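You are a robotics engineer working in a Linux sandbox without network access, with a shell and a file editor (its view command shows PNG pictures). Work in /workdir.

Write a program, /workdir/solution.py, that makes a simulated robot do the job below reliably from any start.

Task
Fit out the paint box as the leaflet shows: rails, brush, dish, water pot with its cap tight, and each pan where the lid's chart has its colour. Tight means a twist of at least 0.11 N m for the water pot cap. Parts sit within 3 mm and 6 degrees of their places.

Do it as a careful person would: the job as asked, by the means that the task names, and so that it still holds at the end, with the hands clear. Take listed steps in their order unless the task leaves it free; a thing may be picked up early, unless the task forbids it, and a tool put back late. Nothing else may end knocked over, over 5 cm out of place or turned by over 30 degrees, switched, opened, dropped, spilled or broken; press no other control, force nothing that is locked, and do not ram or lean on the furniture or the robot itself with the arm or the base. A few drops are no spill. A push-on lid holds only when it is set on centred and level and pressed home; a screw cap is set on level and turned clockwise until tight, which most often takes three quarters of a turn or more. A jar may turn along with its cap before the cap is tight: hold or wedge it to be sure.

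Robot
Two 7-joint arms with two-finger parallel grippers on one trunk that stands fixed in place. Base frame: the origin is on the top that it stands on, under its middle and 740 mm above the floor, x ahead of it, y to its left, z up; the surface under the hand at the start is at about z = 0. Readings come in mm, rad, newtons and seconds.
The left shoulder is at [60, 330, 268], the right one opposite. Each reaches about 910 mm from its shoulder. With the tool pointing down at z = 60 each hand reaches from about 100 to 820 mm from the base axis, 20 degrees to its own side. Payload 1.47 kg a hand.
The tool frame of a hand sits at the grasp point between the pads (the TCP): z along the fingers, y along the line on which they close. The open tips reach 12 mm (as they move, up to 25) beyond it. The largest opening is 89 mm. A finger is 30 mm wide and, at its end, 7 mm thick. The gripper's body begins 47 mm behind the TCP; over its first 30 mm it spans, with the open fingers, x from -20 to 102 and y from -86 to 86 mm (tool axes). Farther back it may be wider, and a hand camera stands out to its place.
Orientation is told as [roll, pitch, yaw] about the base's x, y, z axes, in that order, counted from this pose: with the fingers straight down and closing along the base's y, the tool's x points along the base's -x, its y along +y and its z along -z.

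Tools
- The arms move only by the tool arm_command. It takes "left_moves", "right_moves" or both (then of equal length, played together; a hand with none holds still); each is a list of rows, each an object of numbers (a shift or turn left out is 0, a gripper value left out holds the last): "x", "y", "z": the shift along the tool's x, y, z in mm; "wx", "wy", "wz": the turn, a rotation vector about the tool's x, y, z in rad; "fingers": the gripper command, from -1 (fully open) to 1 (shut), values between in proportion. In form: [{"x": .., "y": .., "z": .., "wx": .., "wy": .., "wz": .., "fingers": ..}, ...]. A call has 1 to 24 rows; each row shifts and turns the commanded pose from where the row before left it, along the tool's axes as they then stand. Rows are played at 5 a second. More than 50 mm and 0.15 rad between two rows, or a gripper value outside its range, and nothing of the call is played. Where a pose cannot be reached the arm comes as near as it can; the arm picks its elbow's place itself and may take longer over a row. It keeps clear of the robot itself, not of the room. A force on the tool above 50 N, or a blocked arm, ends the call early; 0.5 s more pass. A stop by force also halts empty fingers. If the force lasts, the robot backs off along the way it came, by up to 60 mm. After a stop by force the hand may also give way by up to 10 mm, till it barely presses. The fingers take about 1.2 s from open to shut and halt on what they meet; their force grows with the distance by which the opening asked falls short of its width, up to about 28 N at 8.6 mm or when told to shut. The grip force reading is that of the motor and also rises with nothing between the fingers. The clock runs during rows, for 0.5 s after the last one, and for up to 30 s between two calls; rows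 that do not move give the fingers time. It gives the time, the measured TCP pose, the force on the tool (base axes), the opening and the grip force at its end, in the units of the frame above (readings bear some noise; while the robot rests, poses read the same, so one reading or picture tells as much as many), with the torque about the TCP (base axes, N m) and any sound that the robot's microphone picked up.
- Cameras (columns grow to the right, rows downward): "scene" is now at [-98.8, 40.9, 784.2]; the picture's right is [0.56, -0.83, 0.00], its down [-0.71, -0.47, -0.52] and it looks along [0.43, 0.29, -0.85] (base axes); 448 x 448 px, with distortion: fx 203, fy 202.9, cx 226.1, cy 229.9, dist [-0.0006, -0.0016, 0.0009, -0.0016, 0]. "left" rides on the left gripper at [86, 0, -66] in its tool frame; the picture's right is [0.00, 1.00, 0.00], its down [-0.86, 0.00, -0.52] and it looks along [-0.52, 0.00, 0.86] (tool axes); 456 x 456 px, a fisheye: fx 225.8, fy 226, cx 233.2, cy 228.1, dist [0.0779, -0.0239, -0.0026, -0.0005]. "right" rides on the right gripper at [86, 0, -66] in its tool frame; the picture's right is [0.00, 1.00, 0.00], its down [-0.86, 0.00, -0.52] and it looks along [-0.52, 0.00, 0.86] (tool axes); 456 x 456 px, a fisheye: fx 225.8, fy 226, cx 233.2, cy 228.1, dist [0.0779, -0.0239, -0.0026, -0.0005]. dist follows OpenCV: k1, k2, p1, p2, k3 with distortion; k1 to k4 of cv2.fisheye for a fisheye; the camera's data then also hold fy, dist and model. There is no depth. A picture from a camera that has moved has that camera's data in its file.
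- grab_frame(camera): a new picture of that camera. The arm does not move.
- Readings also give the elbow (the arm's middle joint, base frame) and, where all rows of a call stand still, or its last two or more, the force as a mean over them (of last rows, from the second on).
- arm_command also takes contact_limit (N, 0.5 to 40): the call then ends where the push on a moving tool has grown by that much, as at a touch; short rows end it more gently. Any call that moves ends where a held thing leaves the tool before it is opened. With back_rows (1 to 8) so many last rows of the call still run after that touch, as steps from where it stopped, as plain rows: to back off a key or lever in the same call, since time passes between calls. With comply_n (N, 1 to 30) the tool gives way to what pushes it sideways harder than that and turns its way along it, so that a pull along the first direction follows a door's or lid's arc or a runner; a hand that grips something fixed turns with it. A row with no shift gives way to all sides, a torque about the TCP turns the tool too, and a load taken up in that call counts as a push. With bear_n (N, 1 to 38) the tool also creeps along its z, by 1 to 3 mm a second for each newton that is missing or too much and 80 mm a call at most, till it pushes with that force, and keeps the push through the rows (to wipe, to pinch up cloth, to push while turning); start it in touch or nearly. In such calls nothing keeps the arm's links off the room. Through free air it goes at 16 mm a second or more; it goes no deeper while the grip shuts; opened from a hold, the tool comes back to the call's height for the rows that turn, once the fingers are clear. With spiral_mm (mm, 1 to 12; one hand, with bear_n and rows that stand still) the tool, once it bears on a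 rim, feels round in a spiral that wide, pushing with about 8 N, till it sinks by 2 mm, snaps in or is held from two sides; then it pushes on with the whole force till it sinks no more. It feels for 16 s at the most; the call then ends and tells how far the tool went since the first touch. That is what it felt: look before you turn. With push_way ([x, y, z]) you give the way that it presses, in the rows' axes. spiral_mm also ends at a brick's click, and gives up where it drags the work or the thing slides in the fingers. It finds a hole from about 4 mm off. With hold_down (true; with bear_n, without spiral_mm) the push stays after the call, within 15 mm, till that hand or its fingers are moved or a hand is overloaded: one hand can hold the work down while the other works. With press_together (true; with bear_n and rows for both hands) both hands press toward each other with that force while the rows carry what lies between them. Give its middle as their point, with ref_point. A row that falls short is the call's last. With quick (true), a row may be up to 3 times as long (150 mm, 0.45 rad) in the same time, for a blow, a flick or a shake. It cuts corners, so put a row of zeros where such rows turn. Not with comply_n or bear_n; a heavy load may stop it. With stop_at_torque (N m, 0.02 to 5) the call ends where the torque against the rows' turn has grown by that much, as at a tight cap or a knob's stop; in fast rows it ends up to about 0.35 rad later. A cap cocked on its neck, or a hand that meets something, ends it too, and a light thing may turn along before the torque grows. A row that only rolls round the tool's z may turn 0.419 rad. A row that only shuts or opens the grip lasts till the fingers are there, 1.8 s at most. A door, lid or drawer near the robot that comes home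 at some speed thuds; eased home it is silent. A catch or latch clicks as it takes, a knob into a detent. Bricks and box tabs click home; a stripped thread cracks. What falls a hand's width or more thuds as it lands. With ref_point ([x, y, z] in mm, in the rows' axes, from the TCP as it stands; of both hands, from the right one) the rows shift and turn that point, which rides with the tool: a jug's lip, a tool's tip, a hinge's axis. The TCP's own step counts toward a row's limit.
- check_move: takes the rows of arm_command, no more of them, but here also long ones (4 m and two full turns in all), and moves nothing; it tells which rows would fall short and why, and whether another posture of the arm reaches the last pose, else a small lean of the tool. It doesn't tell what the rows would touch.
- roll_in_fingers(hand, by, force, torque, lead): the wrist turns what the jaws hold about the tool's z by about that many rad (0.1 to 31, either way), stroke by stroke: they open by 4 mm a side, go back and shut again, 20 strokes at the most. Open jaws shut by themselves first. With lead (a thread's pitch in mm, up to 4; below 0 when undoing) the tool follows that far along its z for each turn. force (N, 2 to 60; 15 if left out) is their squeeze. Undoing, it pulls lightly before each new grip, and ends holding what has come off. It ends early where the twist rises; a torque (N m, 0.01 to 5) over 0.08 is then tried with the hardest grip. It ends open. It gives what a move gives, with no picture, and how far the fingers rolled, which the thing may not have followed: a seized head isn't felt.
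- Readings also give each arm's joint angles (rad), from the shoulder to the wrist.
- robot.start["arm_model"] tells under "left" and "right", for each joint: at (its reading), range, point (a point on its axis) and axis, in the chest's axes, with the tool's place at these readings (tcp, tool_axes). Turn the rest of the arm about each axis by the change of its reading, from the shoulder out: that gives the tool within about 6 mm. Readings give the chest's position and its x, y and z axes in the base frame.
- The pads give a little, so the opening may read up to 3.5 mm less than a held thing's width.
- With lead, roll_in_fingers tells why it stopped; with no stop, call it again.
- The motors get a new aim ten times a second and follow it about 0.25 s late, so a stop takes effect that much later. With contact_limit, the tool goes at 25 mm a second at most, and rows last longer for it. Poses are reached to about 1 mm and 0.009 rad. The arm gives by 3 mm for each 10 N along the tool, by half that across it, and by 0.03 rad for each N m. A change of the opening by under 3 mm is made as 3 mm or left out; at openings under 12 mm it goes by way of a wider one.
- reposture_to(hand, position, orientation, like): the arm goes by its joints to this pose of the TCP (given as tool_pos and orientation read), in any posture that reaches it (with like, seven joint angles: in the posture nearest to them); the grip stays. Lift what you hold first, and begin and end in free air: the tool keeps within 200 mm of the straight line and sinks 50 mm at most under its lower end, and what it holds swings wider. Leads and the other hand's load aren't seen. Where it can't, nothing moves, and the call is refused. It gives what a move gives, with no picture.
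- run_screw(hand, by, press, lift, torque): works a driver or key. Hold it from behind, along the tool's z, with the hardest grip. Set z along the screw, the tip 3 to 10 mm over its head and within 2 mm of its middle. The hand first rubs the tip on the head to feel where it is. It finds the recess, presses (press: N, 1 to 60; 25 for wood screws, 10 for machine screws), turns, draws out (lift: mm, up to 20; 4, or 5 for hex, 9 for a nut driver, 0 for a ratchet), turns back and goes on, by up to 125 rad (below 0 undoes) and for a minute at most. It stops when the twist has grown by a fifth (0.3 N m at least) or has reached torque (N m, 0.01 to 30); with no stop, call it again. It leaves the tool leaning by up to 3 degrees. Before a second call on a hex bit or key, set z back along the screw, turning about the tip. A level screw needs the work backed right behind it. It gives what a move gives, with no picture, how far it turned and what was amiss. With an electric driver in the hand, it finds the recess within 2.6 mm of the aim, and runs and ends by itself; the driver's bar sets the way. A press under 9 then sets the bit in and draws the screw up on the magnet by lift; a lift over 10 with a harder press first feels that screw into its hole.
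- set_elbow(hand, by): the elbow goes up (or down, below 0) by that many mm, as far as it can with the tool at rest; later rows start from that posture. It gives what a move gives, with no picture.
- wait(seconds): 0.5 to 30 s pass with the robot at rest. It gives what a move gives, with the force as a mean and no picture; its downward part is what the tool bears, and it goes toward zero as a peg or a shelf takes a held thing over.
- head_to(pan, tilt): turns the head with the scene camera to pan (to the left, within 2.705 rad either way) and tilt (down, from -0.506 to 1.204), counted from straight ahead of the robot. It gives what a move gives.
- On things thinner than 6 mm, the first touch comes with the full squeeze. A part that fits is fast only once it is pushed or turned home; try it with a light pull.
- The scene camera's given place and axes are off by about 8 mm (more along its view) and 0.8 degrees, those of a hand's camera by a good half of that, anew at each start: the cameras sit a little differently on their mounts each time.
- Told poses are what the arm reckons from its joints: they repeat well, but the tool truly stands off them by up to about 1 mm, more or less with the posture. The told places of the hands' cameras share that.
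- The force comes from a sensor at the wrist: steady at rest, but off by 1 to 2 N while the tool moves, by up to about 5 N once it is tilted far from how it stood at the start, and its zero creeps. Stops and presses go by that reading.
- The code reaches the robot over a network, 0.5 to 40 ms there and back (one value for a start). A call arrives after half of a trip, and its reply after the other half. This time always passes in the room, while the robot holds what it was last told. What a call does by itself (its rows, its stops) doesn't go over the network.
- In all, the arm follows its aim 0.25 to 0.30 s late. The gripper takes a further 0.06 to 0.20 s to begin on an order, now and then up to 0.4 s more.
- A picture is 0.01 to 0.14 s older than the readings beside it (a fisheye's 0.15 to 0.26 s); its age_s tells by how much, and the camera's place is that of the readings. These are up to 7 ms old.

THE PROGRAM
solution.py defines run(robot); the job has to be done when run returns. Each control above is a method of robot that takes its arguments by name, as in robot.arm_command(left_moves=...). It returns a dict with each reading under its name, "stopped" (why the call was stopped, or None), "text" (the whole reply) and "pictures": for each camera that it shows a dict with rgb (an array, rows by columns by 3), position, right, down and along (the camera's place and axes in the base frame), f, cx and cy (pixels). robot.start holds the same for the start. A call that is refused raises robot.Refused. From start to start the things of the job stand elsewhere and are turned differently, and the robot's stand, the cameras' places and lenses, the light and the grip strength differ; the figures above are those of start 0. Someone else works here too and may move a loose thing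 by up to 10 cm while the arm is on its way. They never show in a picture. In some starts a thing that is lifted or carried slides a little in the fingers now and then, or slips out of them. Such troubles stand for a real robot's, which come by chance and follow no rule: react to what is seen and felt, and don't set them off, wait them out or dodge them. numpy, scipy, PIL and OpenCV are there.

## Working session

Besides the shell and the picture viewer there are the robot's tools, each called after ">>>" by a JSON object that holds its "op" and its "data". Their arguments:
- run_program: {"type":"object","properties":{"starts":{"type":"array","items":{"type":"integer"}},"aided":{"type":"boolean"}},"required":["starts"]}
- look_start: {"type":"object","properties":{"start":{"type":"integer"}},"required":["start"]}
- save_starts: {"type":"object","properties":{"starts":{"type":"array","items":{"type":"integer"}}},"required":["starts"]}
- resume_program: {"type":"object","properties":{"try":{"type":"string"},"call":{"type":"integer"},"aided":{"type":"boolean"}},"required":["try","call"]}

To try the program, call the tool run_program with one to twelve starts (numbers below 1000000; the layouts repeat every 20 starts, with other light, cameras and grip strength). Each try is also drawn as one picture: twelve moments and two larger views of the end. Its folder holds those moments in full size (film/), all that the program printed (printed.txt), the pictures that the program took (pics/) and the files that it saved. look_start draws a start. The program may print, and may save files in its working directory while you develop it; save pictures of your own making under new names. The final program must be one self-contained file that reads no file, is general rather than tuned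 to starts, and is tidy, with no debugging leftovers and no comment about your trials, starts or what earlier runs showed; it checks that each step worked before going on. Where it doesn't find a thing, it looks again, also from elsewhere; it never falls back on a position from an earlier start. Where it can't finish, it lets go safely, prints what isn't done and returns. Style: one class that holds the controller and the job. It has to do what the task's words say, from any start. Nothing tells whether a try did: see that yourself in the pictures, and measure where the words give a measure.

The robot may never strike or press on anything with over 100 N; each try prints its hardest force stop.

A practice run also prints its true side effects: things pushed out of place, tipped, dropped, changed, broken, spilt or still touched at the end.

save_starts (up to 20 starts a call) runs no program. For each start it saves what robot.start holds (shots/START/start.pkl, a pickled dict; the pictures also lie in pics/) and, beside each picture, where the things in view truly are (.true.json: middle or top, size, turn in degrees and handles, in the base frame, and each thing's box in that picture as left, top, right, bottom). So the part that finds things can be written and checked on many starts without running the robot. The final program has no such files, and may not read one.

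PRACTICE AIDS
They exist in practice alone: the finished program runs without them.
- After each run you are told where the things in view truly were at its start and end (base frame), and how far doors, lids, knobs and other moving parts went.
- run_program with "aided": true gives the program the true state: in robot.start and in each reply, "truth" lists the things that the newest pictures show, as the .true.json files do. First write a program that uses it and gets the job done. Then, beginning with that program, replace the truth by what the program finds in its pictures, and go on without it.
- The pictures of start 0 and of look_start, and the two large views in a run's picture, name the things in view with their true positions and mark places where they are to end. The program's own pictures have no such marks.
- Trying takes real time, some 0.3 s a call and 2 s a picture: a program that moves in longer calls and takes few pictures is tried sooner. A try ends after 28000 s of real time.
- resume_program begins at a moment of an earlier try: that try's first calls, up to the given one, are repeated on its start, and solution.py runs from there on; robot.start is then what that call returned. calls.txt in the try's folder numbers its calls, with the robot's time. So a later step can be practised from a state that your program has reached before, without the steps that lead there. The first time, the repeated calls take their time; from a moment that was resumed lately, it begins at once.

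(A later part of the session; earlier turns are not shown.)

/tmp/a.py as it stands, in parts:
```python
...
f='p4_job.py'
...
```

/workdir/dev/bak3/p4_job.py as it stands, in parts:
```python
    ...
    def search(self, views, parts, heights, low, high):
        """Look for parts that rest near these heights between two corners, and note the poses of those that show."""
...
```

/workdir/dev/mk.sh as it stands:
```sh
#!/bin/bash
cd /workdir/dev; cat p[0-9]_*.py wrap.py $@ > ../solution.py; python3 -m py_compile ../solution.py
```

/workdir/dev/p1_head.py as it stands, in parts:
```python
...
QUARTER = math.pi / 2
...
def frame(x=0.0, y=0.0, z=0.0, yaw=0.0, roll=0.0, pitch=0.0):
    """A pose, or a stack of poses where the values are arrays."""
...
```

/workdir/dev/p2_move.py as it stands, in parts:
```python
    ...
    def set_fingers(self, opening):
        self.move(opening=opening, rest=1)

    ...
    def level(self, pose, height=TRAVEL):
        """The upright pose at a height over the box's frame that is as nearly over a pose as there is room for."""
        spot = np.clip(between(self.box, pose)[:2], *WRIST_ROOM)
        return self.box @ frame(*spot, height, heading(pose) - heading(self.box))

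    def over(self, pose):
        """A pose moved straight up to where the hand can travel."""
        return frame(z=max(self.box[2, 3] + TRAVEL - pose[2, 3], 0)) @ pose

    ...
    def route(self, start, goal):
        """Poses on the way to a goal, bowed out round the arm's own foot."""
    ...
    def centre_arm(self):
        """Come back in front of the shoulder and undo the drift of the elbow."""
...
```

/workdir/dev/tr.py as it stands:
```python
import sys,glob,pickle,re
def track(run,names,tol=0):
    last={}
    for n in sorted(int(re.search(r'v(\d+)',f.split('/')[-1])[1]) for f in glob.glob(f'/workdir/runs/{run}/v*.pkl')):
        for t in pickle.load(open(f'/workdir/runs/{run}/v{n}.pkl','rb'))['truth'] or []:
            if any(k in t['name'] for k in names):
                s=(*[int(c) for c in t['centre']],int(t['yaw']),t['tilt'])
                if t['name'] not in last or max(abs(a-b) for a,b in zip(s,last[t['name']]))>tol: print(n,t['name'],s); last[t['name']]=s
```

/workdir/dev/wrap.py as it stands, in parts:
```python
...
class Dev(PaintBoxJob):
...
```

>>> {"op": "run_program", "data": {"starts": [25,26,27,28,29,30], "aided": true}}

```text
start 25: the program crashed; ended at 25 s after 13 calls; force stops 0; side effects: none; picture: runs/022_start25/film.png
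truly, at the start (base frame, mm): pan rail middle [328.0, 630.0, 16.0], turned -90.0 degrees; pan rail middle [328.0, 150.0, 16.0], turned -90.0 degrees; yellow paint pan middle [255.0, 590.0, 15.0], turned -90.0 degrees; orange paint pan middle [190.0, 100.0, 15.0], turned -90.0 degrees; red paint pan middle [190.0, 620.0, 15.0], turned -90.0 degrees; pink paint pan middle [255.0, 130.0, 15.0], turned -90.0 degrees; purple paint pan middle [190.0, 220.0, 15.0], turned -90.0 degrees; blue paint pan middle [255.0, 650.0, 15.0], turned -90.0 degrees; teal paint pan middle [190.0, 160.0, 15.0], turned -90.0 degrees; green paint pan middle [190.0, 560.0, 15.0], turned -90.0 degrees; brown paint pan middle [255.0, 190.0, 15.0], turned -90.0 degrees; black paint pan middle [190.0, 680.0, 15.0], turned -90.0 degrees; red travel brush middle [400.0, 630.0, 23.0], turned -90.0 degrees; square mixing dish middle [405.0, 75.0, 17.0], turned -90.0 degrees; square water pot middle [405.0, 200.0, 24.0], turned -90.0 degrees; water pot cap middle [405.0, 140.0, 14.0], turned -90.0 degrees
truly, at the end (base frame, mm): pan rail middle [328.0, 630.0, 16.0], turned -90.0 degrees; pan rail middle [328.0, 150.0, 16.0], turned -90.0 degrees; yellow paint pan middle [255.0, 590.0, 15.0], turned -90.0 degrees; orange paint pan middle [190.0, 100.0, 15.0], turned -90.0 degrees; red paint pan middle [190.0, 620.0, 15.0], turned -90.0 degrees; pink paint pan middle [255.0, 130.0, 15.0], turned -90.0 degrees; purple paint pan middle [190.0, 220.0, 15.0], turned -90.0 degrees; blue paint pan middle [255.0, 650.0, 15.0], turned -90.0 degrees; teal paint pan middle [190.0, 160.0, 15.0], turned -90.0 degrees; brown paint pan middle [255.0, 190.0, 15.0], turned -90.0 degrees; black paint pan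 middle [190.0, 680.0, 15.0], turned -90.0 degrees; red travel brush middle [400.0, 630.0, 23.0], turned -90.0 degrees; square mixing dish middle [405.0, 75.0, 17.0], turned -90.0 degrees; square water pot middle [405.0, 200.0, 24.0], turned -90.0 degrees; water pot cap middle [405.0, 140.0, 14.0], turned -90.0 degrees; paint box lid middle [367.0, 390.0, 21.0], turned to 180.0 degrees (shut 0.0, open 180.0)
truly, parts that move: paint box lid turns from 0 (shut) to 180 (open) degrees: 180 at the start, 180 to 180 on the way, 180 at the end
Traceback (most recent call last):
  File "solution.py", line 1263, in run
    Dev(robot).run()
    ~~~~~~~~~~~~~~^^
  File "solution.py", line 1177, in run
    self.study_box()
    ~~~~~~~~~~~~~~^^
  File "solution.py", line 648, in study_box
    near = [self.find_box()] + self.look_from(CHART_STANDS)
                               ~~~~~~~~~~~~~~^^^^^^^^^^^^^^
  File "solution.py", line 362, in look_from
    views.append(self.look())
                 ~~~~~~~~~^^
  File "solution.py", line 1258, in look
    self.note(f'  #{self.robot.n} look, real {time.time() - _T0:.0f}', *[(t['name'], carried(np.linalg.inv(self.hand), np.array(t['centre'])), t['centre'], t['yaw'], t['tilt']) for t in near])
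                                                                                                                                                            ~^^^^^^^
KeyError: 'yaw'

start 26: the program ran to its end; ended at 576 s after 417 calls; force stops 0; side effects: none; picture: runs/022_start26/film.png
truly, at the start (base frame, mm): pan rail middle [328.0, 630.0, 16.0], turned -90.0 degrees; pan rail middle [328.0, 150.0, 16.0], turned -90.0 degrees; yellow paint pan middle [255.0, 590.0, 15.0], turned -90.0 degrees; orange paint pan middle [190.0, 100.0, 15.0], turned -90.0 degrees; red paint pan middle [190.0, 620.0, 15.0], turned -90.0 degrees; pink paint pan middle [255.0, 130.0, 15.0], turned -90.0 degrees; purple paint pan middle [190.0, 220.0, 15.0], turned -90.0 degrees; blue paint pan middle [255.0, 650.0, 15.0], turned -90.0 degrees; teal paint pan middle [190.0, 160.0, 15.0], turned -90.0 degrees; green paint pan middle [190.0, 560.0, 15.0], turned -90.0 degrees; brown paint pan middle [255.0, 190.0, 15.0], turned -90.0 degrees; black paint pan middle [190.0, 680.0, 15.0], turned -90.0 degrees; red travel brush middle [400.0, 630.0, 23.0], turned -90.0 degrees; square mixing dish middle [405.0, 75.0, 17.0], turned -90.0 degrees; square water pot middle [405.0, 200.0, 24.0], turned -90.0 degrees; water pot cap middle [405.0, 140.0, 14.0], turned -90.0 degrees
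truly, at the end (base frame, mm): pan rail middle [259.0, 425.0, 20.0], turned -90.0 degrees; pan rail middle [198.0, 425.0, 20.0], turned -90.0 degrees; yellow paint pan middle [259.0, 479.0, 29.0], turned -90.0 degrees; orange paint pan middle [259.0, 452.0, 29.0], turned -90.0 degrees; red paint pan middle [259.0, 425.0, 29.0], turned -90.0 degrees; pink paint pan middle [259.0, 398.0, 29.0], turned -90.0 degrees; purple paint pan middle [259.0, 371.0, 29.0], turned -90.0 degrees; blue paint pan middle [199.0, 479.0, 29.0], turned -90.0 degrees; teal paint pan middle [198.0, 452.0, 29.0], turned -91.0 degrees; green paint pan middle [198.0, 425.0, 29.0], turned -91.0 degrees; brown paint pan middle [198.0, 398.0, 29.0], turned -90.0 degrees; black paint pan middle [198.0, 371.0, 29.0], turned -90.0 degrees; red travel brush middle [229.0, 424.0, 33.0], turned -90.0 degrees; square mixing dish middle [199.0, 317.0, 21.0], turned -90.0 degrees; square water pot middle [257.0, 316.0, 28.0], turned -89.0 degrees; water pot cap middle [257.0, 316.0, 39.0], turned 90.0 degrees
The paint box is fitted out and the cap is tight.

start 27: the program crashed; ended at 25 s after 13 calls; force stops 0; side effects: none; picture: runs/022_start27/film.png
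truly, at the start (base frame, mm): pan rail middle [328.0, 630.0, 16.0], turned -90.0 degrees; pan rail middle [328.0, 150.0, 16.0], turned -90.0 degrees; yellow paint pan middle [255.0, 590.0, 15.0], turned -90.0 degrees; orange paint pan middle [190.0, 100.0, 15.0], turned -90.0 degrees; red paint pan middle [190.0, 620.0, 15.0], turned -90.0 degrees; pink paint pan middle [255.0, 130.0, 15.0], turned -90.0 degrees; purple paint pan middle [190.0, 220.0, 15.0], turned -90.0 degrees; blue paint pan middle [255.0, 650.0, 15.0], turned -90.0 degrees; teal paint pan middle [190.0, 160.0, 15.0], turned -90.0 degrees; green paint pan middle [190.0, 560.0, 15.0], turned -90.0 degrees; brown paint pan middle [255.0, 190.0, 15.0], turned -90.0 degrees; black paint pan middle [190.0, 680.0, 15.0], turned -90.0 degrees; red travel brush middle [400.0, 630.0, 23.0], turned -90.0 degrees; square mixing dish middle [405.0, 75.0, 17.0], turned -90.0 degrees; square water pot middle [405.0, 200.0, 24.0], turned -90.0 degrees; water pot cap middle [405.0, 140.0, 14.0], turned -90.0 degrees
truly, at the end (base frame, mm): pan rail middle [328.0, 630.0, 16.0], turned -90.0 degrees; pan rail middle [328.0, 150.0, 16.0], turned -90.0 degrees; yellow paint pan middle [255.0, 590.0, 15.0], turned -90.0 degrees; orange paint pan middle [190.0, 100.0, 15.0], turned -90.0 degrees; red paint pan middle [190.0, 620.0, 15.0], turned -90.0 degrees; pink paint pan middle [255.0, 130.0, 15.0], turned -90.0 degrees; purple paint pan middle [190.0, 220.0, 15.0], turned -90.0 degrees; blue paint pan middle [255.0, 650.0, 15.0], turned -90.0 degrees; teal paint pan middle [190.0, 160.0, 15.0], turned -90.0 degrees; green paint pan middle [190.0, 560.0, 15.0], turned -90.0 degrees; brown paint pan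 middle [255.0, 190.0, 15.0], turned -90.0 degrees; black paint pan middle [190.0, 680.0, 15.0], turned -90.0 degrees; red travel brush middle [400.0, 630.0, 23.0], turned -90.0 degrees; square mixing dish middle [405.0, 75.0, 17.0], turned -90.0 degrees; square water pot middle [405.0, 200.0, 24.0], turned -90.0 degrees; water pot cap middle [405.0, 140.0, 14.0], turned -90.0 degrees
truly, parts that move: paint box lid turns from 0 (shut) to 180 (open) degrees: 180 at the start, 180 to 180 on the way, 180 at the end
Traceback (most recent call last):
  File "solution.py", line 1263, in run
    Dev(robot).run()
    ~~~~~~~~~~~~~~^^
  File "solution.py", line 1177, in run
    self.study_box()
    ~~~~~~~~~~~~~~^^
  File "solution.py", line 648, in study_box
    near = [self.find_box()] + self.look_from(CHART_STANDS)
                               ~~~~~~~~~~~~~~^^^^^^^^^^^^^^
  File "solution.py", line 362, in look_from
    views.append(self.look())
                 ~~~~~~~~~^^
  File "solution.py", line 1258, in look
    self.note(f'  #{self.robot.n} look, real {time.time() - _T0:.0f}', *[(t['name'], carried(np.linalg.inv(self.hand), np.array(t['centre'])), t['centre'], t['yaw'], t['tilt']) for t in near])
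                                                                                                                                                            ~^^^^^^^
KeyError: 'yaw'

start 28: the program ran to its end; ended at 580 s after 427 calls; force stops 0; side effects: none; picture: runs/022_start28/film.png
truly, at the start (base frame, mm): pan rail middle [328.0, 630.0, 16.0], turned -90.0 degrees; pan rail middle [328.0, 150.0, 16.0], turned -90.0 degrees; yellow paint pan middle [255.0, 590.0, 15.0], turned -90.0 degrees; orange paint pan middle [190.0, 100.0, 15.0], turned -90.0 degrees; red paint pan middle [190.0, 620.0, 15.0], turned -90.0 degrees; pink paint pan middle [255.0, 130.0, 15.0], turned -90.0 degrees; purple paint pan middle [190.0, 220.0, 15.0], turned -90.0 degrees; blue paint pan middle [255.0, 650.0, 15.0], turned -90.0 degrees; teal paint pan middle [190.0, 160.0, 15.0], turned -90.0 degrees; green paint pan middle [190.0, 560.0, 15.0], turned -90.0 degrees; brown paint pan middle [255.0, 190.0, 15.0], turned -90.0 degrees; black paint pan middle [190.0, 680.0, 15.0], turned -90.0 degrees; red travel brush middle [400.0, 630.0, 23.0], turned -90.0 degrees; square mixing dish middle [405.0, 75.0, 17.0], turned -90.0 degrees; square water pot middle [405.0, 200.0, 24.0], turned -90.0 degrees; water pot cap middle [405.0, 140.0, 14.0], turned -90.0 degrees
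truly, at the end (base frame, mm): pan rail middle [259.0, 425.0, 20.0], turned -90.0 degrees; pan rail middle [199.0, 425.0, 20.0], turned -90.0 degrees; yellow paint pan middle [259.0, 479.0, 29.0], turned -90.0 degrees; orange paint pan middle [259.0, 451.0, 29.0], turned -91.0 degrees; red paint pan middle [259.0, 424.0, 29.0], turned -90.0 degrees; pink paint pan middle [259.0, 398.0, 29.0], turned -91.0 degrees; purple paint pan middle [258.0, 370.0, 29.0], turned -91.0 degrees; blue paint pan middle [199.0, 479.0, 29.0], turned -90.0 degrees; teal paint pan middle [198.0, 452.0, 29.0], turned -90.0 degrees; green paint pan middle [198.0, 425.0, 29.0], turned -90.0 degrees; brown paint pan middle [198.0, 398.0, 29.0], turned -90.0 degrees; black paint pan middle [199.0, 371.0, 29.0], turned -90.0 degrees; red travel brush middle [229.0, 425.0, 33.0], turned -90.0 degrees; square mixing dish middle [200.0, 317.0, 21.0], turned -90.0 degrees; square water pot middle [258.0, 316.0, 28.0], turned -90.0 degrees; water pot cap middle [258.0, 316.0, 39.0], turned 90.0 degrees
The paint box is fitted out and the cap is tight.

start 29: the program ran to its end; ended at 15723 s after 7133 calls; force stops 0; side effects: none; picture: runs/022_start29/film.png
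truly, at the start (base frame, mm): pan rail middle [328.0, 630.0, 16.0], turned -90.0 degrees; pan rail middle [328.0, 150.0, 16.0], turned -90.0 degrees; yellow paint pan middle [255.0, 590.0, 15.0], turned -90.0 degrees; orange paint pan middle [190.0, 100.0, 15.0], turned -90.0 degrees; red paint pan middle [190.0, 620.0, 15.0], turned -90.0 degrees; pink paint pan middle [255.0, 130.0, 15.0], turned -90.0 degrees; purple paint pan middle [190.0, 220.0, 15.0], turned -90.0 degrees; blue paint pan middle [255.0, 650.0, 15.0], turned -90.0 degrees; teal paint pan middle [190.0, 160.0, 15.0], turned -90.0 degrees; green paint pan middle [190.0, 560.0, 15.0], turned -90.0 degrees; brown paint pan middle [255.0, 190.0, 15.0], turned -90.0 degrees; black paint pan middle [190.0, 680.0, 15.0], turned -90.0 degrees; red travel brush middle [400.0, 630.0, 23.0], turned -90.0 degrees; square mixing dish middle [405.0, 75.0, 17.0], turned -90.0 degrees; square water pot middle [405.0, 200.0, 24.0], turned -90.0 degrees; water pot cap middle [405.0, 140.0, 14.0], turned -90.0 degrees
truly, at the end (base frame, mm): pan rail middle [231.0, 437.0, 31.0], turned -96.0 degrees; pan rail middle [162.0, 439.0, 23.0], turned -89.0 degrees; yellow paint pan middle [182.0, 646.0, 15.0], turned -23.0 degrees; orange paint pan middle [195.0, 617.0, 24.0], turned 1.0 degrees; red paint pan middle [213.0, 473.0, 19.0], turned -179.0 degrees; pink paint pan middle [279.0, 481.0, 28.0], turned -12.0 degrees; purple paint pan middle [307.0, 594.0, 15.0], turned -16.0 degrees; blue paint pan middle [285.0, 195.0, 15.0], turned -88.0 degrees; teal paint pan middle [161.0, 465.0, 33.0], turned -89.0 degrees; green paint pan middle [161.0, 438.0, 32.0], turned 91.0 degrees; brown paint pan middle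 [162.0, 411.0, 30.0], turned 91.0 degrees; black paint pan middle [163.0, 384.0, 29.0], turned -89.0 degrees; red travel brush middle [192.0, 427.0, 33.0], turned -88.0 degrees; square mixing dish middle [245.0, 663.0, 17.0], turned -89.0 degrees; square water pot middle [224.0, 329.0, 28.0], turned -178.0 degrees; water pot cap middle [224.0, 329.0, 39.0], turned 91.0 degrees
Not done: back rail (out of reach), brush (it has left its place), pan 1 of the back rail (the back rail is not in), pan 2 of the back rail (the back rail is not in), pan 3 of the back rail (the back rail is not in), pan 4 of the back rail (the back rail is not in), pan 5 of the back rail (the back rail is not in), pan 1 of the front rail (out of reach), pan 2 of the front rail (it has left its place), pan 3 of the front rail (it has left its place), pan 5 of the front rail (it would not go in), dish (it would not go in)

start 30: the program crashed; ended at 24 s after 13 calls; force stops 0; side effects: none; picture: runs/022_start30/film.png
truly, at the start (base frame, mm): pan rail middle [328.0, 630.0, 16.0], turned -90.0 degrees; pan rail middle [328.0, 150.0, 16.0], turned -90.0 degrees; yellow paint pan middle [255.0, 590.0, 15.0], turned -90.0 degrees; orange paint pan middle [190.0, 100.0, 15.0], turned -90.0 degrees; red paint pan middle [190.0, 620.0, 15.0], turned -90.0 degrees; pink paint pan middle [255.0, 130.0, 15.0], turned -90.0 degrees; purple paint pan middle [190.0, 220.0, 15.0], turned -90.0 degrees; blue paint pan middle [255.0, 650.0, 15.0], turned -90.0 degrees; teal paint pan middle [190.0, 160.0, 15.0], turned -90.0 degrees; green paint pan middle [190.0, 560.0, 15.0], turned -90.0 degrees; brown paint pan middle [255.0, 190.0, 15.0], turned -90.0 degrees; black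 paint pan middle [190.0, 680.0, 15.0], turned -90.0 degrees; red travel brush middle [400.0, 630.0, 23.0], turned -90.0 degrees; square mixing dish middle [405.0, 75.0, 17.0], turned -90.0 degrees; square water pot middle [405.0, 200.0, 24.0], turned -90.0 degrees; water pot cap middle [405.0, 140.0, 14.0], turned -90.0 degrees
truly, at the end (base frame, mm): pan rail middle [328.0, 630.0, 16.0], turned -90.0 degrees; pan rail middle [328.0, 150.0, 16.0], turned -90.0 degrees; yellow paint pan middle [255.0, 590.0, 15.0], turned -90.0 degrees; orange paint pan middle [190.0, 100.0, 15.0], turned -90.0 degrees; red paint pan middle [190.0, 620.0, 15.0], turned -90.0 degrees; pink paint pan middle [255.0, 130.0, 15.0], turned -90.0 degrees; purple paint pan middle [190.0, 220.0, 15.0], turned -90.0 degrees; blue paint pan middle [255.0, 650.0, 15.0], turned -90.0 degrees; teal paint pan middle [190.0, 160.0, 15.0], turned -90.0 degrees; green paint pan middle [190.0, 560.0, 15.0], turned -90.0 degrees; brown paint pan middle [255.0, 190.0, 15.0], turned -90.0 degrees; black paint pan middle [190.0, 680.0, 15.0], turned -90.0 degrees; red travel brush middle [400.0, 630.0, 23.0], turned -90.0 degrees; square mixing dish middle [405.0, 75.0, 17.0], turned -90.0 degrees; square water pot middle [405.0, 200.0, 24.0], turned -90.0 degrees; water pot cap middle [405.0, 140.0, 14.0], turned -90.0 degrees
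truly, parts that move: paint box lid turns from 0 (shut) to 180 (open) degrees: 180 at the start, 180 to 180 on the way, 180 at the end
Traceback (most recent call last):
  File "solution.py", line 1263, in run
    Dev(robot).run()
    ~~~~~~~~~~~~~~^^
  File "solution.py", line 1177, in run
    self.study_box()
    ~~~~~~~~~~~~~~^^
  File "solution.py", line 648, in study_box
    near = [self.find_box()] + self.look_from(CHART_STANDS)
                               ~~~~~~~~~~~~~~^^^^^^^^^^^^^^
  File "solution.py", line 362, in look_from
    views.append(self.look())
                 ~~~~~~~~~^^
  File "solution.py", line 1258, in look
    self.note(f'  #{self.robot.n} look, real {time.time() - _T0:.0f}', *[(t['name'], carried(np.linalg.inv(self.hand), np.array(t['centre'])), t['centre'], t['yaw'], t['tilt']) for t in near])
                                                                                                                                                            ~^^^^^^^
KeyError: 'yaw'
```

```bash
cd /workdir/dev; cat > ev.sh <<'E'
#!/bin/bash
# only the unusual events of runs, and the range of the usual figures
python3 - "$@" <<'PY'
import sys,re,glob,numpy as np
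for pat in sys.argv[1:]:
  for d in sorted(glob.glob(f'/workdir/runs/{pat}*')):
    segs=[['start',[],[]]]; n=0; H=[];B=[];S=[];Z=[];G=[];FS=[]; fmax=(0,0)
    for l in open(d+'/log.txt'):
        l=l.rstrip(); m=re.match(r'  #(\d+)',l); w=l.split()
        short=re.sub(r'<([^>]*)>',lambda m:'<'+re.sub(r'(\d)\.\d',r'\1',m[1]).replace('tilt ','t')+'>',l)
        if m:
            n=m[1]; f=re.search(r'F\[(.*?)\]',l)
            if f: fmax=max(fmax,(round(float(np.linalg.norm([float(a) for a in f[1].split()]))),int(n)))
            if ' check ' not in l and re.search('REFUSED|left the tool|sound|heard|blocked|passed its limit|short',l): segs[-1][1].append('{#%s %s}'%(n,l.split(']')[-1][:75])); segs[-1][2].append('odd')
            continue
        if w[0] in('cand','fix'): continue
        if w[0]=='=====': segs.append(['#%s %s'%(n,re.split(' <| \[',l[6:])[0].replace(' of the','').replace(' rail','R')),[],[]]); continue
        t,k=segs[-1][1:]
        if w[0]=='box':
            B.append(float(w[-1]))
            if B[-1]<.6: t.append('BOX'+w[-1])
            continue
        if w[0]=='sits' and 'sits' in k and segs[-1][0].endswith('cap') and len(k)>5: FS.append((float(w[8]),np.hypot(float(w[1][1:]),float(w[2])))); continue
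        k.append(w[0])
        if w[0]=='hover': t.append('h'+w[-2]); H.append(float(w[-2]))
        elif w[0]=='held': t.append('g%s/%s'%(w[-2][:-1],w[-1])); G.append(float(w[-1]))
        elif w[0]=='felt': t.append('f%s,%s,%s)'%tuple(w[1:4])); Z.append(float(w[3]))
        elif w[0]=='sits': t.append('s%s,%s)%s'%(w[1],w[2],w[8])); S.append((float(w[8]),np.hypot(float(w[1][1:]),float(w[2]))))
        elif w[0]=='screwed': t.append(l); k.pop(); sc=w[1]
        else: t.append('#%s %s'%(n,short[:80]))
    S=np.array(S or [[0,0]]); FS=np.array(FS or [[0,0]])
    print('##',d.split('/')[-1],n,'calls; F',fmax,'hover>%.2f held>%.2f felt<%.1f sits>%.2f,<%.1f final(%d)>%.2f,<%.1f'%(min(h for h in H if h>.45),min(G),max(Z),np.nanmin(S[:,0]),S[:,1].max(),len(FS),np.nanmin(FS[:,0]),FS[:,1].max()))
    for name,t,k in segs:
        if ' '.join(k) not in ('hover held held felt sits','hover hover held held felt sits',''): print('  ',name+':',*t)
PY
E
chmod +x ev.sh; ./ev.sh 022
```

```text
<stdin>:14: SyntaxWarning: invalid escape sequence '\['
Traceback (most recent call last):
  File "<stdin>", line 29, in <module>
ValueError: min() iterable argument is empty
```

```bash
cd /workdir/dev; sed -i "s/t\['yaw'\], t\['tilt'\])/t.get('yaw'), t.get('tilt'))/" wrap.py; sed -i "s/re.split(' <| /re.split(r' <| /" ev.sh; ./ev.sh 022_start26 022_start28; ./ev.sh 022_start29 | head -5 | cut -c1-2200; grep -c "look," ../runs/022_start2[689]/log.txt;  grep "look," ../runs/022_start2[689]/log.txt | grep -E "#(41[0-9]|42[0-9]|713.) " | cut -c1-70
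```

```text
## 022_start26 417 calls; F (11, 260) hover>0.64 held>0.43 felt<4.2 sits>0.69,<1.1 final(12)>0.53,<1.3
   #330 water pot: h0.76 g-0.8/0.55 g-0.1/0.63 f(-0.5,0.1,4.2) #357 aside <328 150 47 179> <328 150 13 89> #368 located 0.46 <328 151 8 -1> h0.76 g0.1/0.60 g-0.0/0.70 f(-0.5,0.2,0.2) s(0.1,0.2)0.78
   #388 cap: h0.92 g-0.1/0.74 g0.3/0.43 f(0.3,0.3,-0.9) screwed 9.37 True s(-0.5,0.6)0.91 s(-0.7,0.4)0.99
## 022_start28 427 calls; F (11, 348) hover>0.70 held>0.52 felt<3.4 sits>0.63,<1.6 final(12)>0.53,<1.7
   #113 pan 2 backR: h0.83 g0.0/0.73 g0.1/0.86 f(-0.7,-0.2,3.4) #141 aside <327 631 40 90> <327 630 9 90> h0.84 g0.0/0.78 g-0.5/0.89 f(1.4,-1.5,-0.1) s(1.6,-0.2)0.65
   #398 cap: h0.88 g0.0/0.77 g0.1/0.67 f(-0.2,-0.2,-0.4) screwed 9.51 True s(-0.9,-0.2)0.66 s(-1.3,-0.3)1.00
## 022_start29 7133 calls; F (19, 6447) hover>0.46 held>0.33 felt<41.1 sits>0.00,<5.8 final(56)>0.00,<5.3
   #52 frontR: h0.85 g-0.4/0.95 {#63  stopped in row 7 (left hand): the held thing left the tool; the commanded } #63 LOST <270 271 52 89> #73 located 0.48 <272 296 28 -90 t2> #75 salvage 1.12 <271 272 59 -90 t9> <-18 0 -34 0 t11> #86 aside <329 125 38 -90 t11> <328 150 7 -89> h0.82 g-0.1/0.93 g-0.1/0.86 f(0.4,-0.5,0.3) s(0.8,-0.1)0.99
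   #297 pan 4 frontR: h0.00 #313 located 0.41 <279 138 9 91 t2> h0.94 g0.2/0.90 g-0.4/0.69 f(0.4,0.6,0.3) s(-0.3,0.5)0.78
   #335 pan 5 frontR: h0.96 g0.2/0.92 {#345  stopped in row 6 (left hand): the held thing left the tool; the commanded } #345 MISSED #358 located 0.48 <255 648 9 89 t2> h0.97 g0.4/0.77 g-0.0/0.75 f(0.2,-0.5,-0.6) s(0.1,-0.5)0.93
   #379 dish: h0.86 g-0.2/0.44 {#392  stopped in row 12 (left hand): the held thing left the tool; the commanded} #392 LOST <240 267 53 89> #402 located 0.55 <196 309 20 -90 t4> #422 salvage 3.80 <190 314 57 179 t14> <-12 -1 -35 90 t11> #426 MISSED #438 located 0.56 <194 292 17 91 t5> #440 salvage 0.94 <203 292 45 -178 t11> <3 -0 -28 -90 t6> #444 MISSED #455 located 0.49 <195 293 19 88 t5> #457 salvage 0.87 <198 292 45 178 t5> <0 -0 -27 -90> #461 MISSED #472 located 0.42 <193 293 17 -88 t6> #474 salvage 0.92 <204 293 44 -178 t11> <5 0 -28 89 t5> #478 MISSED #489 located 0.36 <193 293 17 -89 t6> #492 salvage 0.88 <196 293 44 -179 t6> <-0 -0 -27 90> #496 MISSED #507 located 0.32 <193 283 28 87 t25> #511 salvage 1.10 <195 287 58 -178 t12> <-2 0 -29 -91 t14> #515 MISSED #527 located 0.32 <205 301 16 86 t10> #530 salvage 1.11 <215 299 47 177 t11> <3 -0 -32 -90 t20> #534 MISSED #545 located 0.31 <194 299 29 -92 t42> #549 salvage 1.25 <205 304 58 -174 t23> <0 0 -31 88 t19> {#553  stopped in row 1 (left hand): the held thing left the tool; the commanded } #553 MISSED #564 located 0.53 <198 280 16 -88 t7> #568 salvage 1.97 <203 257 48 91 t11> <18 -0 -35 -179 t9> #572 MISSED #583 located 0.45 <198 280 17 -89 t9> #585 salvage 1.83 <204 255 44 90 t18> <17 -0 -33 -179 t13> #589 MISSED #600 located 0.38 <195 280 16 91 t16> #602 salvage 0.98 <202 279 45 -179 t9> <1 -0 -29 -89 t7> #606 MISSED #618 located 0.33 <198 280 17 -89 t9> #620 salvage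 0.92 <204 281 43 -179 t11> <0 0 -27 90 t2> #630 aside <329 149 38 179 t3> <327 150 11 -90> h0.71 g0.2/0.44 g-0.0/0.44 f(-0.1,0.4,15.8) #652 aside <329 150 40 -179> <328 150 8 90> #654 TROUBLE it would not go in
../runs/022_start26/log.txt:83
../runs/022_start28/log.txt:79
../runs/022_start29/log.txt:2061
../runs/022_start26/log.txt:  #410 look, real 974 [water pot cap [-1.2
../runs/022_start26/log.txt:  #414 look, real 982 [orange paint pan [-
../runs/022_start26/log.txt:  #416 look, real 986 [red travel brush [-
../runs/022_start28/log.txt:  #410 look, real 852 [water pot cap [-1.4
../runs/022_start28/log.txt:  #420 look, real 942 [water pot cap [0.80
../runs/022_start28/log.txt:  #424 look, real 951 [orange paint pan [-
../runs/022_start28/log.txt:  #426 look, real 956 [red travel brush [-
../runs/022_start29/log.txt:  #7130 look, real 27988 [pan rail [-26.38
../runs/022_start29/log.txt:  #7132 look, real 27990 [red travel brush
```

```bash
cd /workdir/dev; cat > cl.sh <<'E'
#!/bin/bash
# calls of a run: run from to [from to ...]
python3 - "$@" <<'PY'
import sys,re
R=[int(a) for a in sys.argv[2:]]; n=0
for l in open(f'/workdir/runs/{sys.argv[1]}/log.txt'):
    m=re.match(r'  #(\d+)',l); n=int(m[1]) if m else n
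    if any(a<=n<=b for a,b in zip(R[::2],R[1::2])):
        l=re.sub(r' q\[.*?\]| T\[.*?\]|left_moves|, real \d+|\(left hand\)','',l.strip()); l=re.sub(r'^(#\d+) [\d.]+ ',r'\1',l); l=re.sub(r'(\.\d)0\b',r'\1',l).replace('contact_limit','cl').replace('stopped in ','')
        print(l[:170])
PY
E
chmod +x cl.sh; ./cl.sh 022_start29 404 407 423 428 441 446 458 462 621 626; python3 - <<'E' | head -40
import pickle,glob,re
from tr import track
import builtins
g=glob.glob
glob.glob=lambda p:[f for f in g(p) if 380<int(re.search(r'v(\d+)',f.split('/')[-1])[1])<900]
track('022_start29',['dish','black','water pot'],2)
E
```

```text
#404 check "left hand would fall short: row 7, 8, 9 (row 7: the arm would meet the robot's body; short by 17.0 mm and 0.14 rad; no clear posture reaches the last pose fro
#405 check "left hand would fall short: row 2, 3, 4 (row 2: the arm would meet the robot's body; short by 21.0 mm and 0.0 rad; no clear posture reaches the last pose from
#406 check "left hand would fall short: row 7, 8, 9 (row 7: the arm would meet the robot's body; short by 16.0 mm and 0.14 rad; no clear posture reaches the last pose fro
#407 check "left hand would fall short: row 7, 8, 9 (row 7: the arm would meet the robot's body; short by 17.0 mm and 0.14 rad; no clear posture reaches the last pose fro
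#423 =14 [190.7 318.1 84.9] [0.01 0.0 3.14] F[-0.7 0.0 -0.2] op57.7
#424 =3 [190.9 318.4 84.4] [0.16 -0.18 3.11] F[-0.5 0.1 -0.4] op57.7
#425 =8 cl=3 [190.6 314.2 58.2] [0.16 -0.18 3.11] F[-0.6 0.4 -0.4] op57.7
#426 =1 [191.1 316.7 58.1] [0.14 -0.18 3.12] F[-0.4 6.2 -0.6] op3.1
MISSED
#427 =1 [191.1 316.8 57.8] [0.14 -0.18 3.12] F[-0.4 0.1 -0.6] op5.7
#428 =6 [190.1 314.6 84.8] [0.01 0.0 3.13] F[-0.7 -0.1 -0.5] op5.7
#441 =14 [204.4 293.3 84.0] [0.0 0.0 -3.12] F[-0.2 -0.1 0.1] op56.7
#442 =3 [203.9 292.2 84.4] [0.01 -0.18 -3.12] F[-0.1 0.1 -0.1] op56.7
#443 =11 cl=3 [203.2 292.5 53.2] [0.02 -0.18 -3.12] F[-0.2 0.0 -0.1] op56.7 row 11 : touch
#444 =1 [203.4 292.5 54.3] [0.01 -0.18 -3.12] F[-0.3 -0.1 -0.2] op56.7
MISSED
#445 =1 [203.4 292.5 54.3] [0.01 -0.18 -3.12] F[-0.3 0.0 0.0] op60.8
#446 =6 [203.8 292.9 85.3] [0.0 0.0 -3.11] F[-0.5 -0.1 0.0] op60.8
#458 =14 [199.4 292.0 84.9] [0.0 0.01 3.11] F[-0.4 0.3 -0.1] op56.7
#459 =2 [198.9 292.4 84.9] [-0.01 -0.1 3.12] F[-0.3 0.2 -0.4] op56.7
#460 =11 cl=3 [198.6 292.7 52.9] [-0.01 -0.09 3.11] F[-0.4 -0.1 0.1] op56.7 row 11 : touch
#461 =1 [198.5 292.8 53.8] [-0.01 -0.09 3.11] F[0.0 -0.1 -0.1] op56.7
MISSED
#462 =1 [198.5 292.8 53.7] [-0.01 -0.09 3.11] F[-0.1 0.1 -0.1] op60.8
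#621 =14 [204.7 280.7 84.9] [0.0 -0.0 -3.13] F[-0.4 0.5 -0.1] op56.7
#622 =3 [204.8 282.0 84.8] [0.02 -0.2 -3.13] F[-0.1 0.4 0.0] op56.7
#623 =11 cl=3 [204.3 280.8 44.1] [0.02 -0.19 -3.13] F[0.7 2.3 0.7] op56.7
#624 =1 [204.4 281.3 45.1] [0.02 -0.2 -3.13] F[-1.2 4.0 3.7] op49.9
#625 =5 cl=8 [204.4 280.9 67.4] [0.02 -0.19 -3.13] F[-0.5 0.5 -0.4] op49.9
#626 =5 [205.1 281.1 84.7] [0.01 -0.0 -3.13] F[0.0 0.4 -0.6] op49.9
386 black paint pan (199, 371, 29, -90, 0)
386 square mixing dish (405, 75, 17, -90, 0)
386 square water pot (405, 200, 24, -90, 0)
386 water pot cap (405, 140, 14, -90, 0)
396 square mixing dish (197, 311, 27, -90, 0)
432 black paint pan (199, 354, 29, -90, 0)
432 square mixing dish (197, 292, 27, -89, 0)
432 square water pot (407, 186, 24, -90, 0)
432 water pot cap (408, 126, 14, -90, 0)
521 square mixing dish (198, 300, 24, -88, 10)
558 black paint pan (201, 336, 29, -89, 0)
558 square mixing dish (199, 282, 24, -89, 10)
558 square water pot (410, 170, 24, -89, 0)
558 water pot cap (411, 110, 14, -89, 0)
637 square mixing dish (327, 150, 17, -90, 0)
644 square mixing dish (200, 316, 61, -90, 0)
659 square mixing dish (329, 151, 17, -89, 0)
682 square water pot (260, 310, 55, -179, 5)
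699 square water pot (247, 663, 24, 175, 0)
720 square water pot (259, 310, 64, -180, 1)
735 square water pot (255, 188, 24, 179, 0)
742 square water pot (260, 310, 65, -179, 1)
757 square water pot (254, 187, 24, -179, 0)
764 square water pot (261, 310, 66, -179, 0)
779 square water pot (256, 188, 24, -179, 0)
786 square water pot (261, 311, 66, -179, 0)
801 square water pot (256, 187, 24, -179, 0)
808 square water pot (261, 310, 64, -179, 0)
823 square water pot (256, 186, 24, -179, 0)
830 square water pot (260, 310, 65, -179, 1)
845 square water pot (256, 187, 24, -179, 0)
852 square water pot (260, 310, 65, -179, 0)
867 square water pot (256, 186, 24, -179, 0)
874 square water pot (261, 309, 65, -179, 0)
889 square water pot (256, 185, 24, -179, 0)
896 square water pot (261, 310, 66, -179, 0)
```

```bash
cd /workdir/dev; grep -A9 "===== pan 1 of the front" ../runs/022_start26/log.txt | grep -E "check|hover" | cut -c1-150; ./cl.sh 022_start26 342 351; ./cl.sh 022_start28 124 136; cat > x_reach.py <<'E'


def run(robot):
    j = Dev(robot); j.box = frame(228, 390, 13, QUARTER); j.centre_arm()
    def ok(g, op=None, back=120):
        lv = j.level(g @ frame(z=back))
        rows = j.rows(j.hand, j.route(j.hand, lv)[::4] + [lv, j.over(g), g], 500, 1.5)
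        if op: rows[0]['fingers'] = 1 - 2 * op / 88.8
        return 'every row' in robot.check_move(left_moves=rows)['text']
    for real, op in ((88, None), (88, 30), (30, None), (47, None)):
        j.set_fingers(real)
        print('open', real, op, end=': ')
        for roll in (0, -0.15, -0.3, -0.45):
            print(roll, [x for x in (170, 180, 190, 200, 210, 220, 230) if ok(frame(x, 315, 46, QUARTER, -roll), op)][:1], end=' ')
        print()
    for yaw in (0, 0.8, 2.4, 3.14, -1.57):
        print('yaw', yaw, [[x for x in (160, 170, 180, 190, 200, 210, 220, 230) if ok(frame(x, 315, 46, pitch=lean) @ frame(yaw=yaw))][:1] for lean in (0, .25, .5)])
E
./mk.sh x_reach.py
```

```text
  #205 check 'every row is in reach'
  #206 check 'every row is in reach'
hover <190.1 680.1 9.0 89.6> 0.98 0
#342 look [square water pot [-0.44 -0.16 -20.1] [257.0 316.0 65.0] -90.0 1]
box <229.0 390.2 13.0 89.9> 1.0
held <-0.5 0.0 -33.9 -90.0> -0.12 0.63
#343 =4 [256.5 316.6 61.1] [0.01 0.0 -3.14] F[-0.3 0.1 -0.2] op40.0
#344 =7 cl=3 [258.1 316.1 56.7] [-0.0 -0.0 -3.14] F[-0.6 -0.1 0.8] op40.0 row 5 : touch
#345 =2 bear_n=4 [258.0 315.7 54.7] [-0.0 -0.0 -3.14] F[-0.1 0.0 -0.8] op40.0
#346 =13 bear_n=4 cl=5 [257.9 316.6 51.3] [0.0 0.01 -3.14] F[-0.4 -0.1 0.7] op40.0 row 6 : touch
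#347 =2 bear_n=4 [257.9 316.6 51.2] [0.0 0.01 -3.14] F[-1.6 -0.1 6.7] op40.0
#348 =13 bear_n=4 cl=5 [257.6 315.7 51.3] [-0.0 0.0 -3.14] F[-0.2 0.4 0.7] op40.0 row 7 : touch
#349 =2 bear_n=4 [257.6 315.8 51.3] [0.0 0.0 -3.13] F[-0.8 0.3 3.2] op40.0
#350 =14 bear_n=4 cl=5 [257.7 316.3 51.2] [0.0 0.0 3.14] F[-0.2 0.0 0.4] op40.0 row 4 : touch
#351 =2 bear_n=4 [257.8 316.3 51.1] [0.0 0.0 3.14] F[-1.6 0.1 6.4] op40.0
#124 =10 [256.4 397.1 85.4] [-0.0 0.0 1.57] F[0.7 -0.2 -0.3] op30.0
#125 look [pink paint pan [-1.05 -0.55 -25.4] [257.0 396.0 60.0] -90.0 0]
box <227.2 390.4 13.5 90.1> 1.0
held <-0.5 0.0 -31.7 -0.0> 0.17 0.86
#126 =3 [257.6 397.7 66.6] [-0.01 -0.01 1.57] F[0.3 0.0 -0.2] op30.0
#127 =7 cl=3 [257.2 397.3 58.6] [0.01 -0.0 1.57] F[0.0 0.3 0.5] op30.0 row 7 : touch
#128 =2 bear_n=4 [257.3 397.3 58.1] [0.01 0.0 1.57] F[-0.2 -0.1 3.3] op30.0
#129 =12 bear_n=4 cl=5 [257.4 397.8 58.2] [-0.01 0.0 1.57] F[0.6 1.1 3.3] op30.0
#130 =13 bear_n=4 cl=5 [256.9 396.6 58.5] [0.0 0.0 1.57] F[0.2 0.6 0.9] op30.0 row 8 : touch
#131 =2 bear_n=4 [256.9 396.6 58.3] [0.0 0.0 1.57] F[0.0 0.2 2.6] op30.0
#132 =14 bear_n=4 cl=5 [256.9 397.1 58.5] [0.01 0.0 1.57] F[0.2 -0.2 0.9] op30.0 row 3 : touch
#133 =2 bear_n=4 [257.0 397.1 58.2] [0.01 0.0 1.57] F[0.0 -0.4 2.3] op30.0
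#134 =13 bear_n=4 cl=5 [257.2 396.6 58.3] [0.01 0.0 1.57] F[0.2 0.1 0.8] op30.0 row 3 : touch
#135 =2 bear_n=4 [257.2 396.7 58.2] [0.01 0.0 1.57] F[-0.3 0.1 2.7] op30.0
#136 =2 bear_n=7 [257.5 396.7 57.9] [0.01 0.0 1.57] F[-0.8 0.2 5.8] op30.0
felt (-0.7 -0.2 3.4 | 0.5 0.1 -0.2)
```

>>> {"op": "resume_program", "data": {"try": "022_start29", "call": 10}}

```text
start 29: the program ran to its end; ended at 28 s after 237 calls; force stops 0; side effects: none; picture: runs/023_start29/film.png
truly, at the start (base frame, mm): pan rail middle [328.0, 630.0, 16.0], turned -90.0 degrees; pan rail middle [328.0, 150.0, 16.0], turned -90.0 degrees; yellow paint pan middle [255.0, 590.0, 15.0], turned -90.0 degrees; orange paint pan middle [190.0, 100.0, 15.0], turned -90.0 degrees; red paint pan middle [190.0, 620.0, 15.0], turned -90.0 degrees; pink paint pan middle [255.0, 130.0, 15.0], turned -90.0 degrees; purple paint pan middle [190.0, 220.0, 15.0], turned -90.0 degrees; blue paint pan middle [255.0, 650.0, 15.0], turned -90.0 degrees; teal paint pan middle [190.0, 160.0, 15.0], turned -90.0 degrees; green paint pan middle [190.0, 560.0, 15.0], turned -90.0 degrees; brown paint pan middle [255.0, 190.0, 15.0], turned -90.0 degrees; black paint pan middle [190.0, 680.0, 15.0], turned -90.0 degrees; red travel brush middle [400.0, 630.0, 23.0], turned -90.0 degrees; square mixing dish middle [405.0, 75.0, 17.0], turned -90.0 degrees; square water pot middle [405.0, 200.0, 24.0], turned -90.0 degrees; water pot cap middle [405.0, 140.0, 14.0], turned -90.0 degrees
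truly, at the end (base frame, mm): pan rail middle [328.0, 630.0, 16.0], turned -90.0 degrees; pan rail middle [328.0, 150.0, 16.0], turned -90.0 degrees; yellow paint pan middle [255.0, 590.0, 15.0], turned -90.0 degrees; orange paint pan middle [190.0, 100.0, 15.0], turned -90.0 degrees; red paint pan middle [190.0, 620.0, 15.0], turned -90.0 degrees; pink paint pan middle [255.0, 130.0, 15.0], turned -90.0 degrees; purple paint pan middle [190.0, 220.0, 15.0], turned -90.0 degrees; blue paint pan middle [255.0, 650.0, 15.0], turned -90.0 degrees; teal paint pan middle [190.0, 160.0, 15.0], turned -90.0 degrees; green paint pan middle [190.0, 560.0, 15.0], turned -90.0 degrees; brown paint pan middle [255.0, 190.0, 15.0], turned -90.0 degrees; black paint pan middle [190.0, 680.0, 15.0], turned -90.0 degrees; red travel brush middle [400.0, 630.0, 23.0], turned -90.0 degrees; square mixing dish middle [405.0, 75.0, 17.0], turned -90.0 degrees; square water pot middle [405.0, 200.0, 24.0], turned -90.0 degrees; water pot cap middle [405.0, 140.0, 14.0], turned -90.0 degrees
open 88 None: 0 [220] -0.15 [210] -0.3 [210] -0.45 [200] 
open 88 30: 0 [220] -0.15 [210] -0.3 [210] -0.45 [200] 
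open 30 None: 0 [210] -0.15 [200] -0.3 [190] -0.45 [180] 
open 47 None: 0 [210] -0.15 [200] -0.3 [190] -0.45 [190] 
yaw 0 [[], [220], [190]]
yaw 0.8 [[190], [190], [190]]
yaw 2.4 [[190], [180], [180]]
yaw 3.14 [[190], [170], [170]]
yaw -1.57 [[210], [190], [190]]
```

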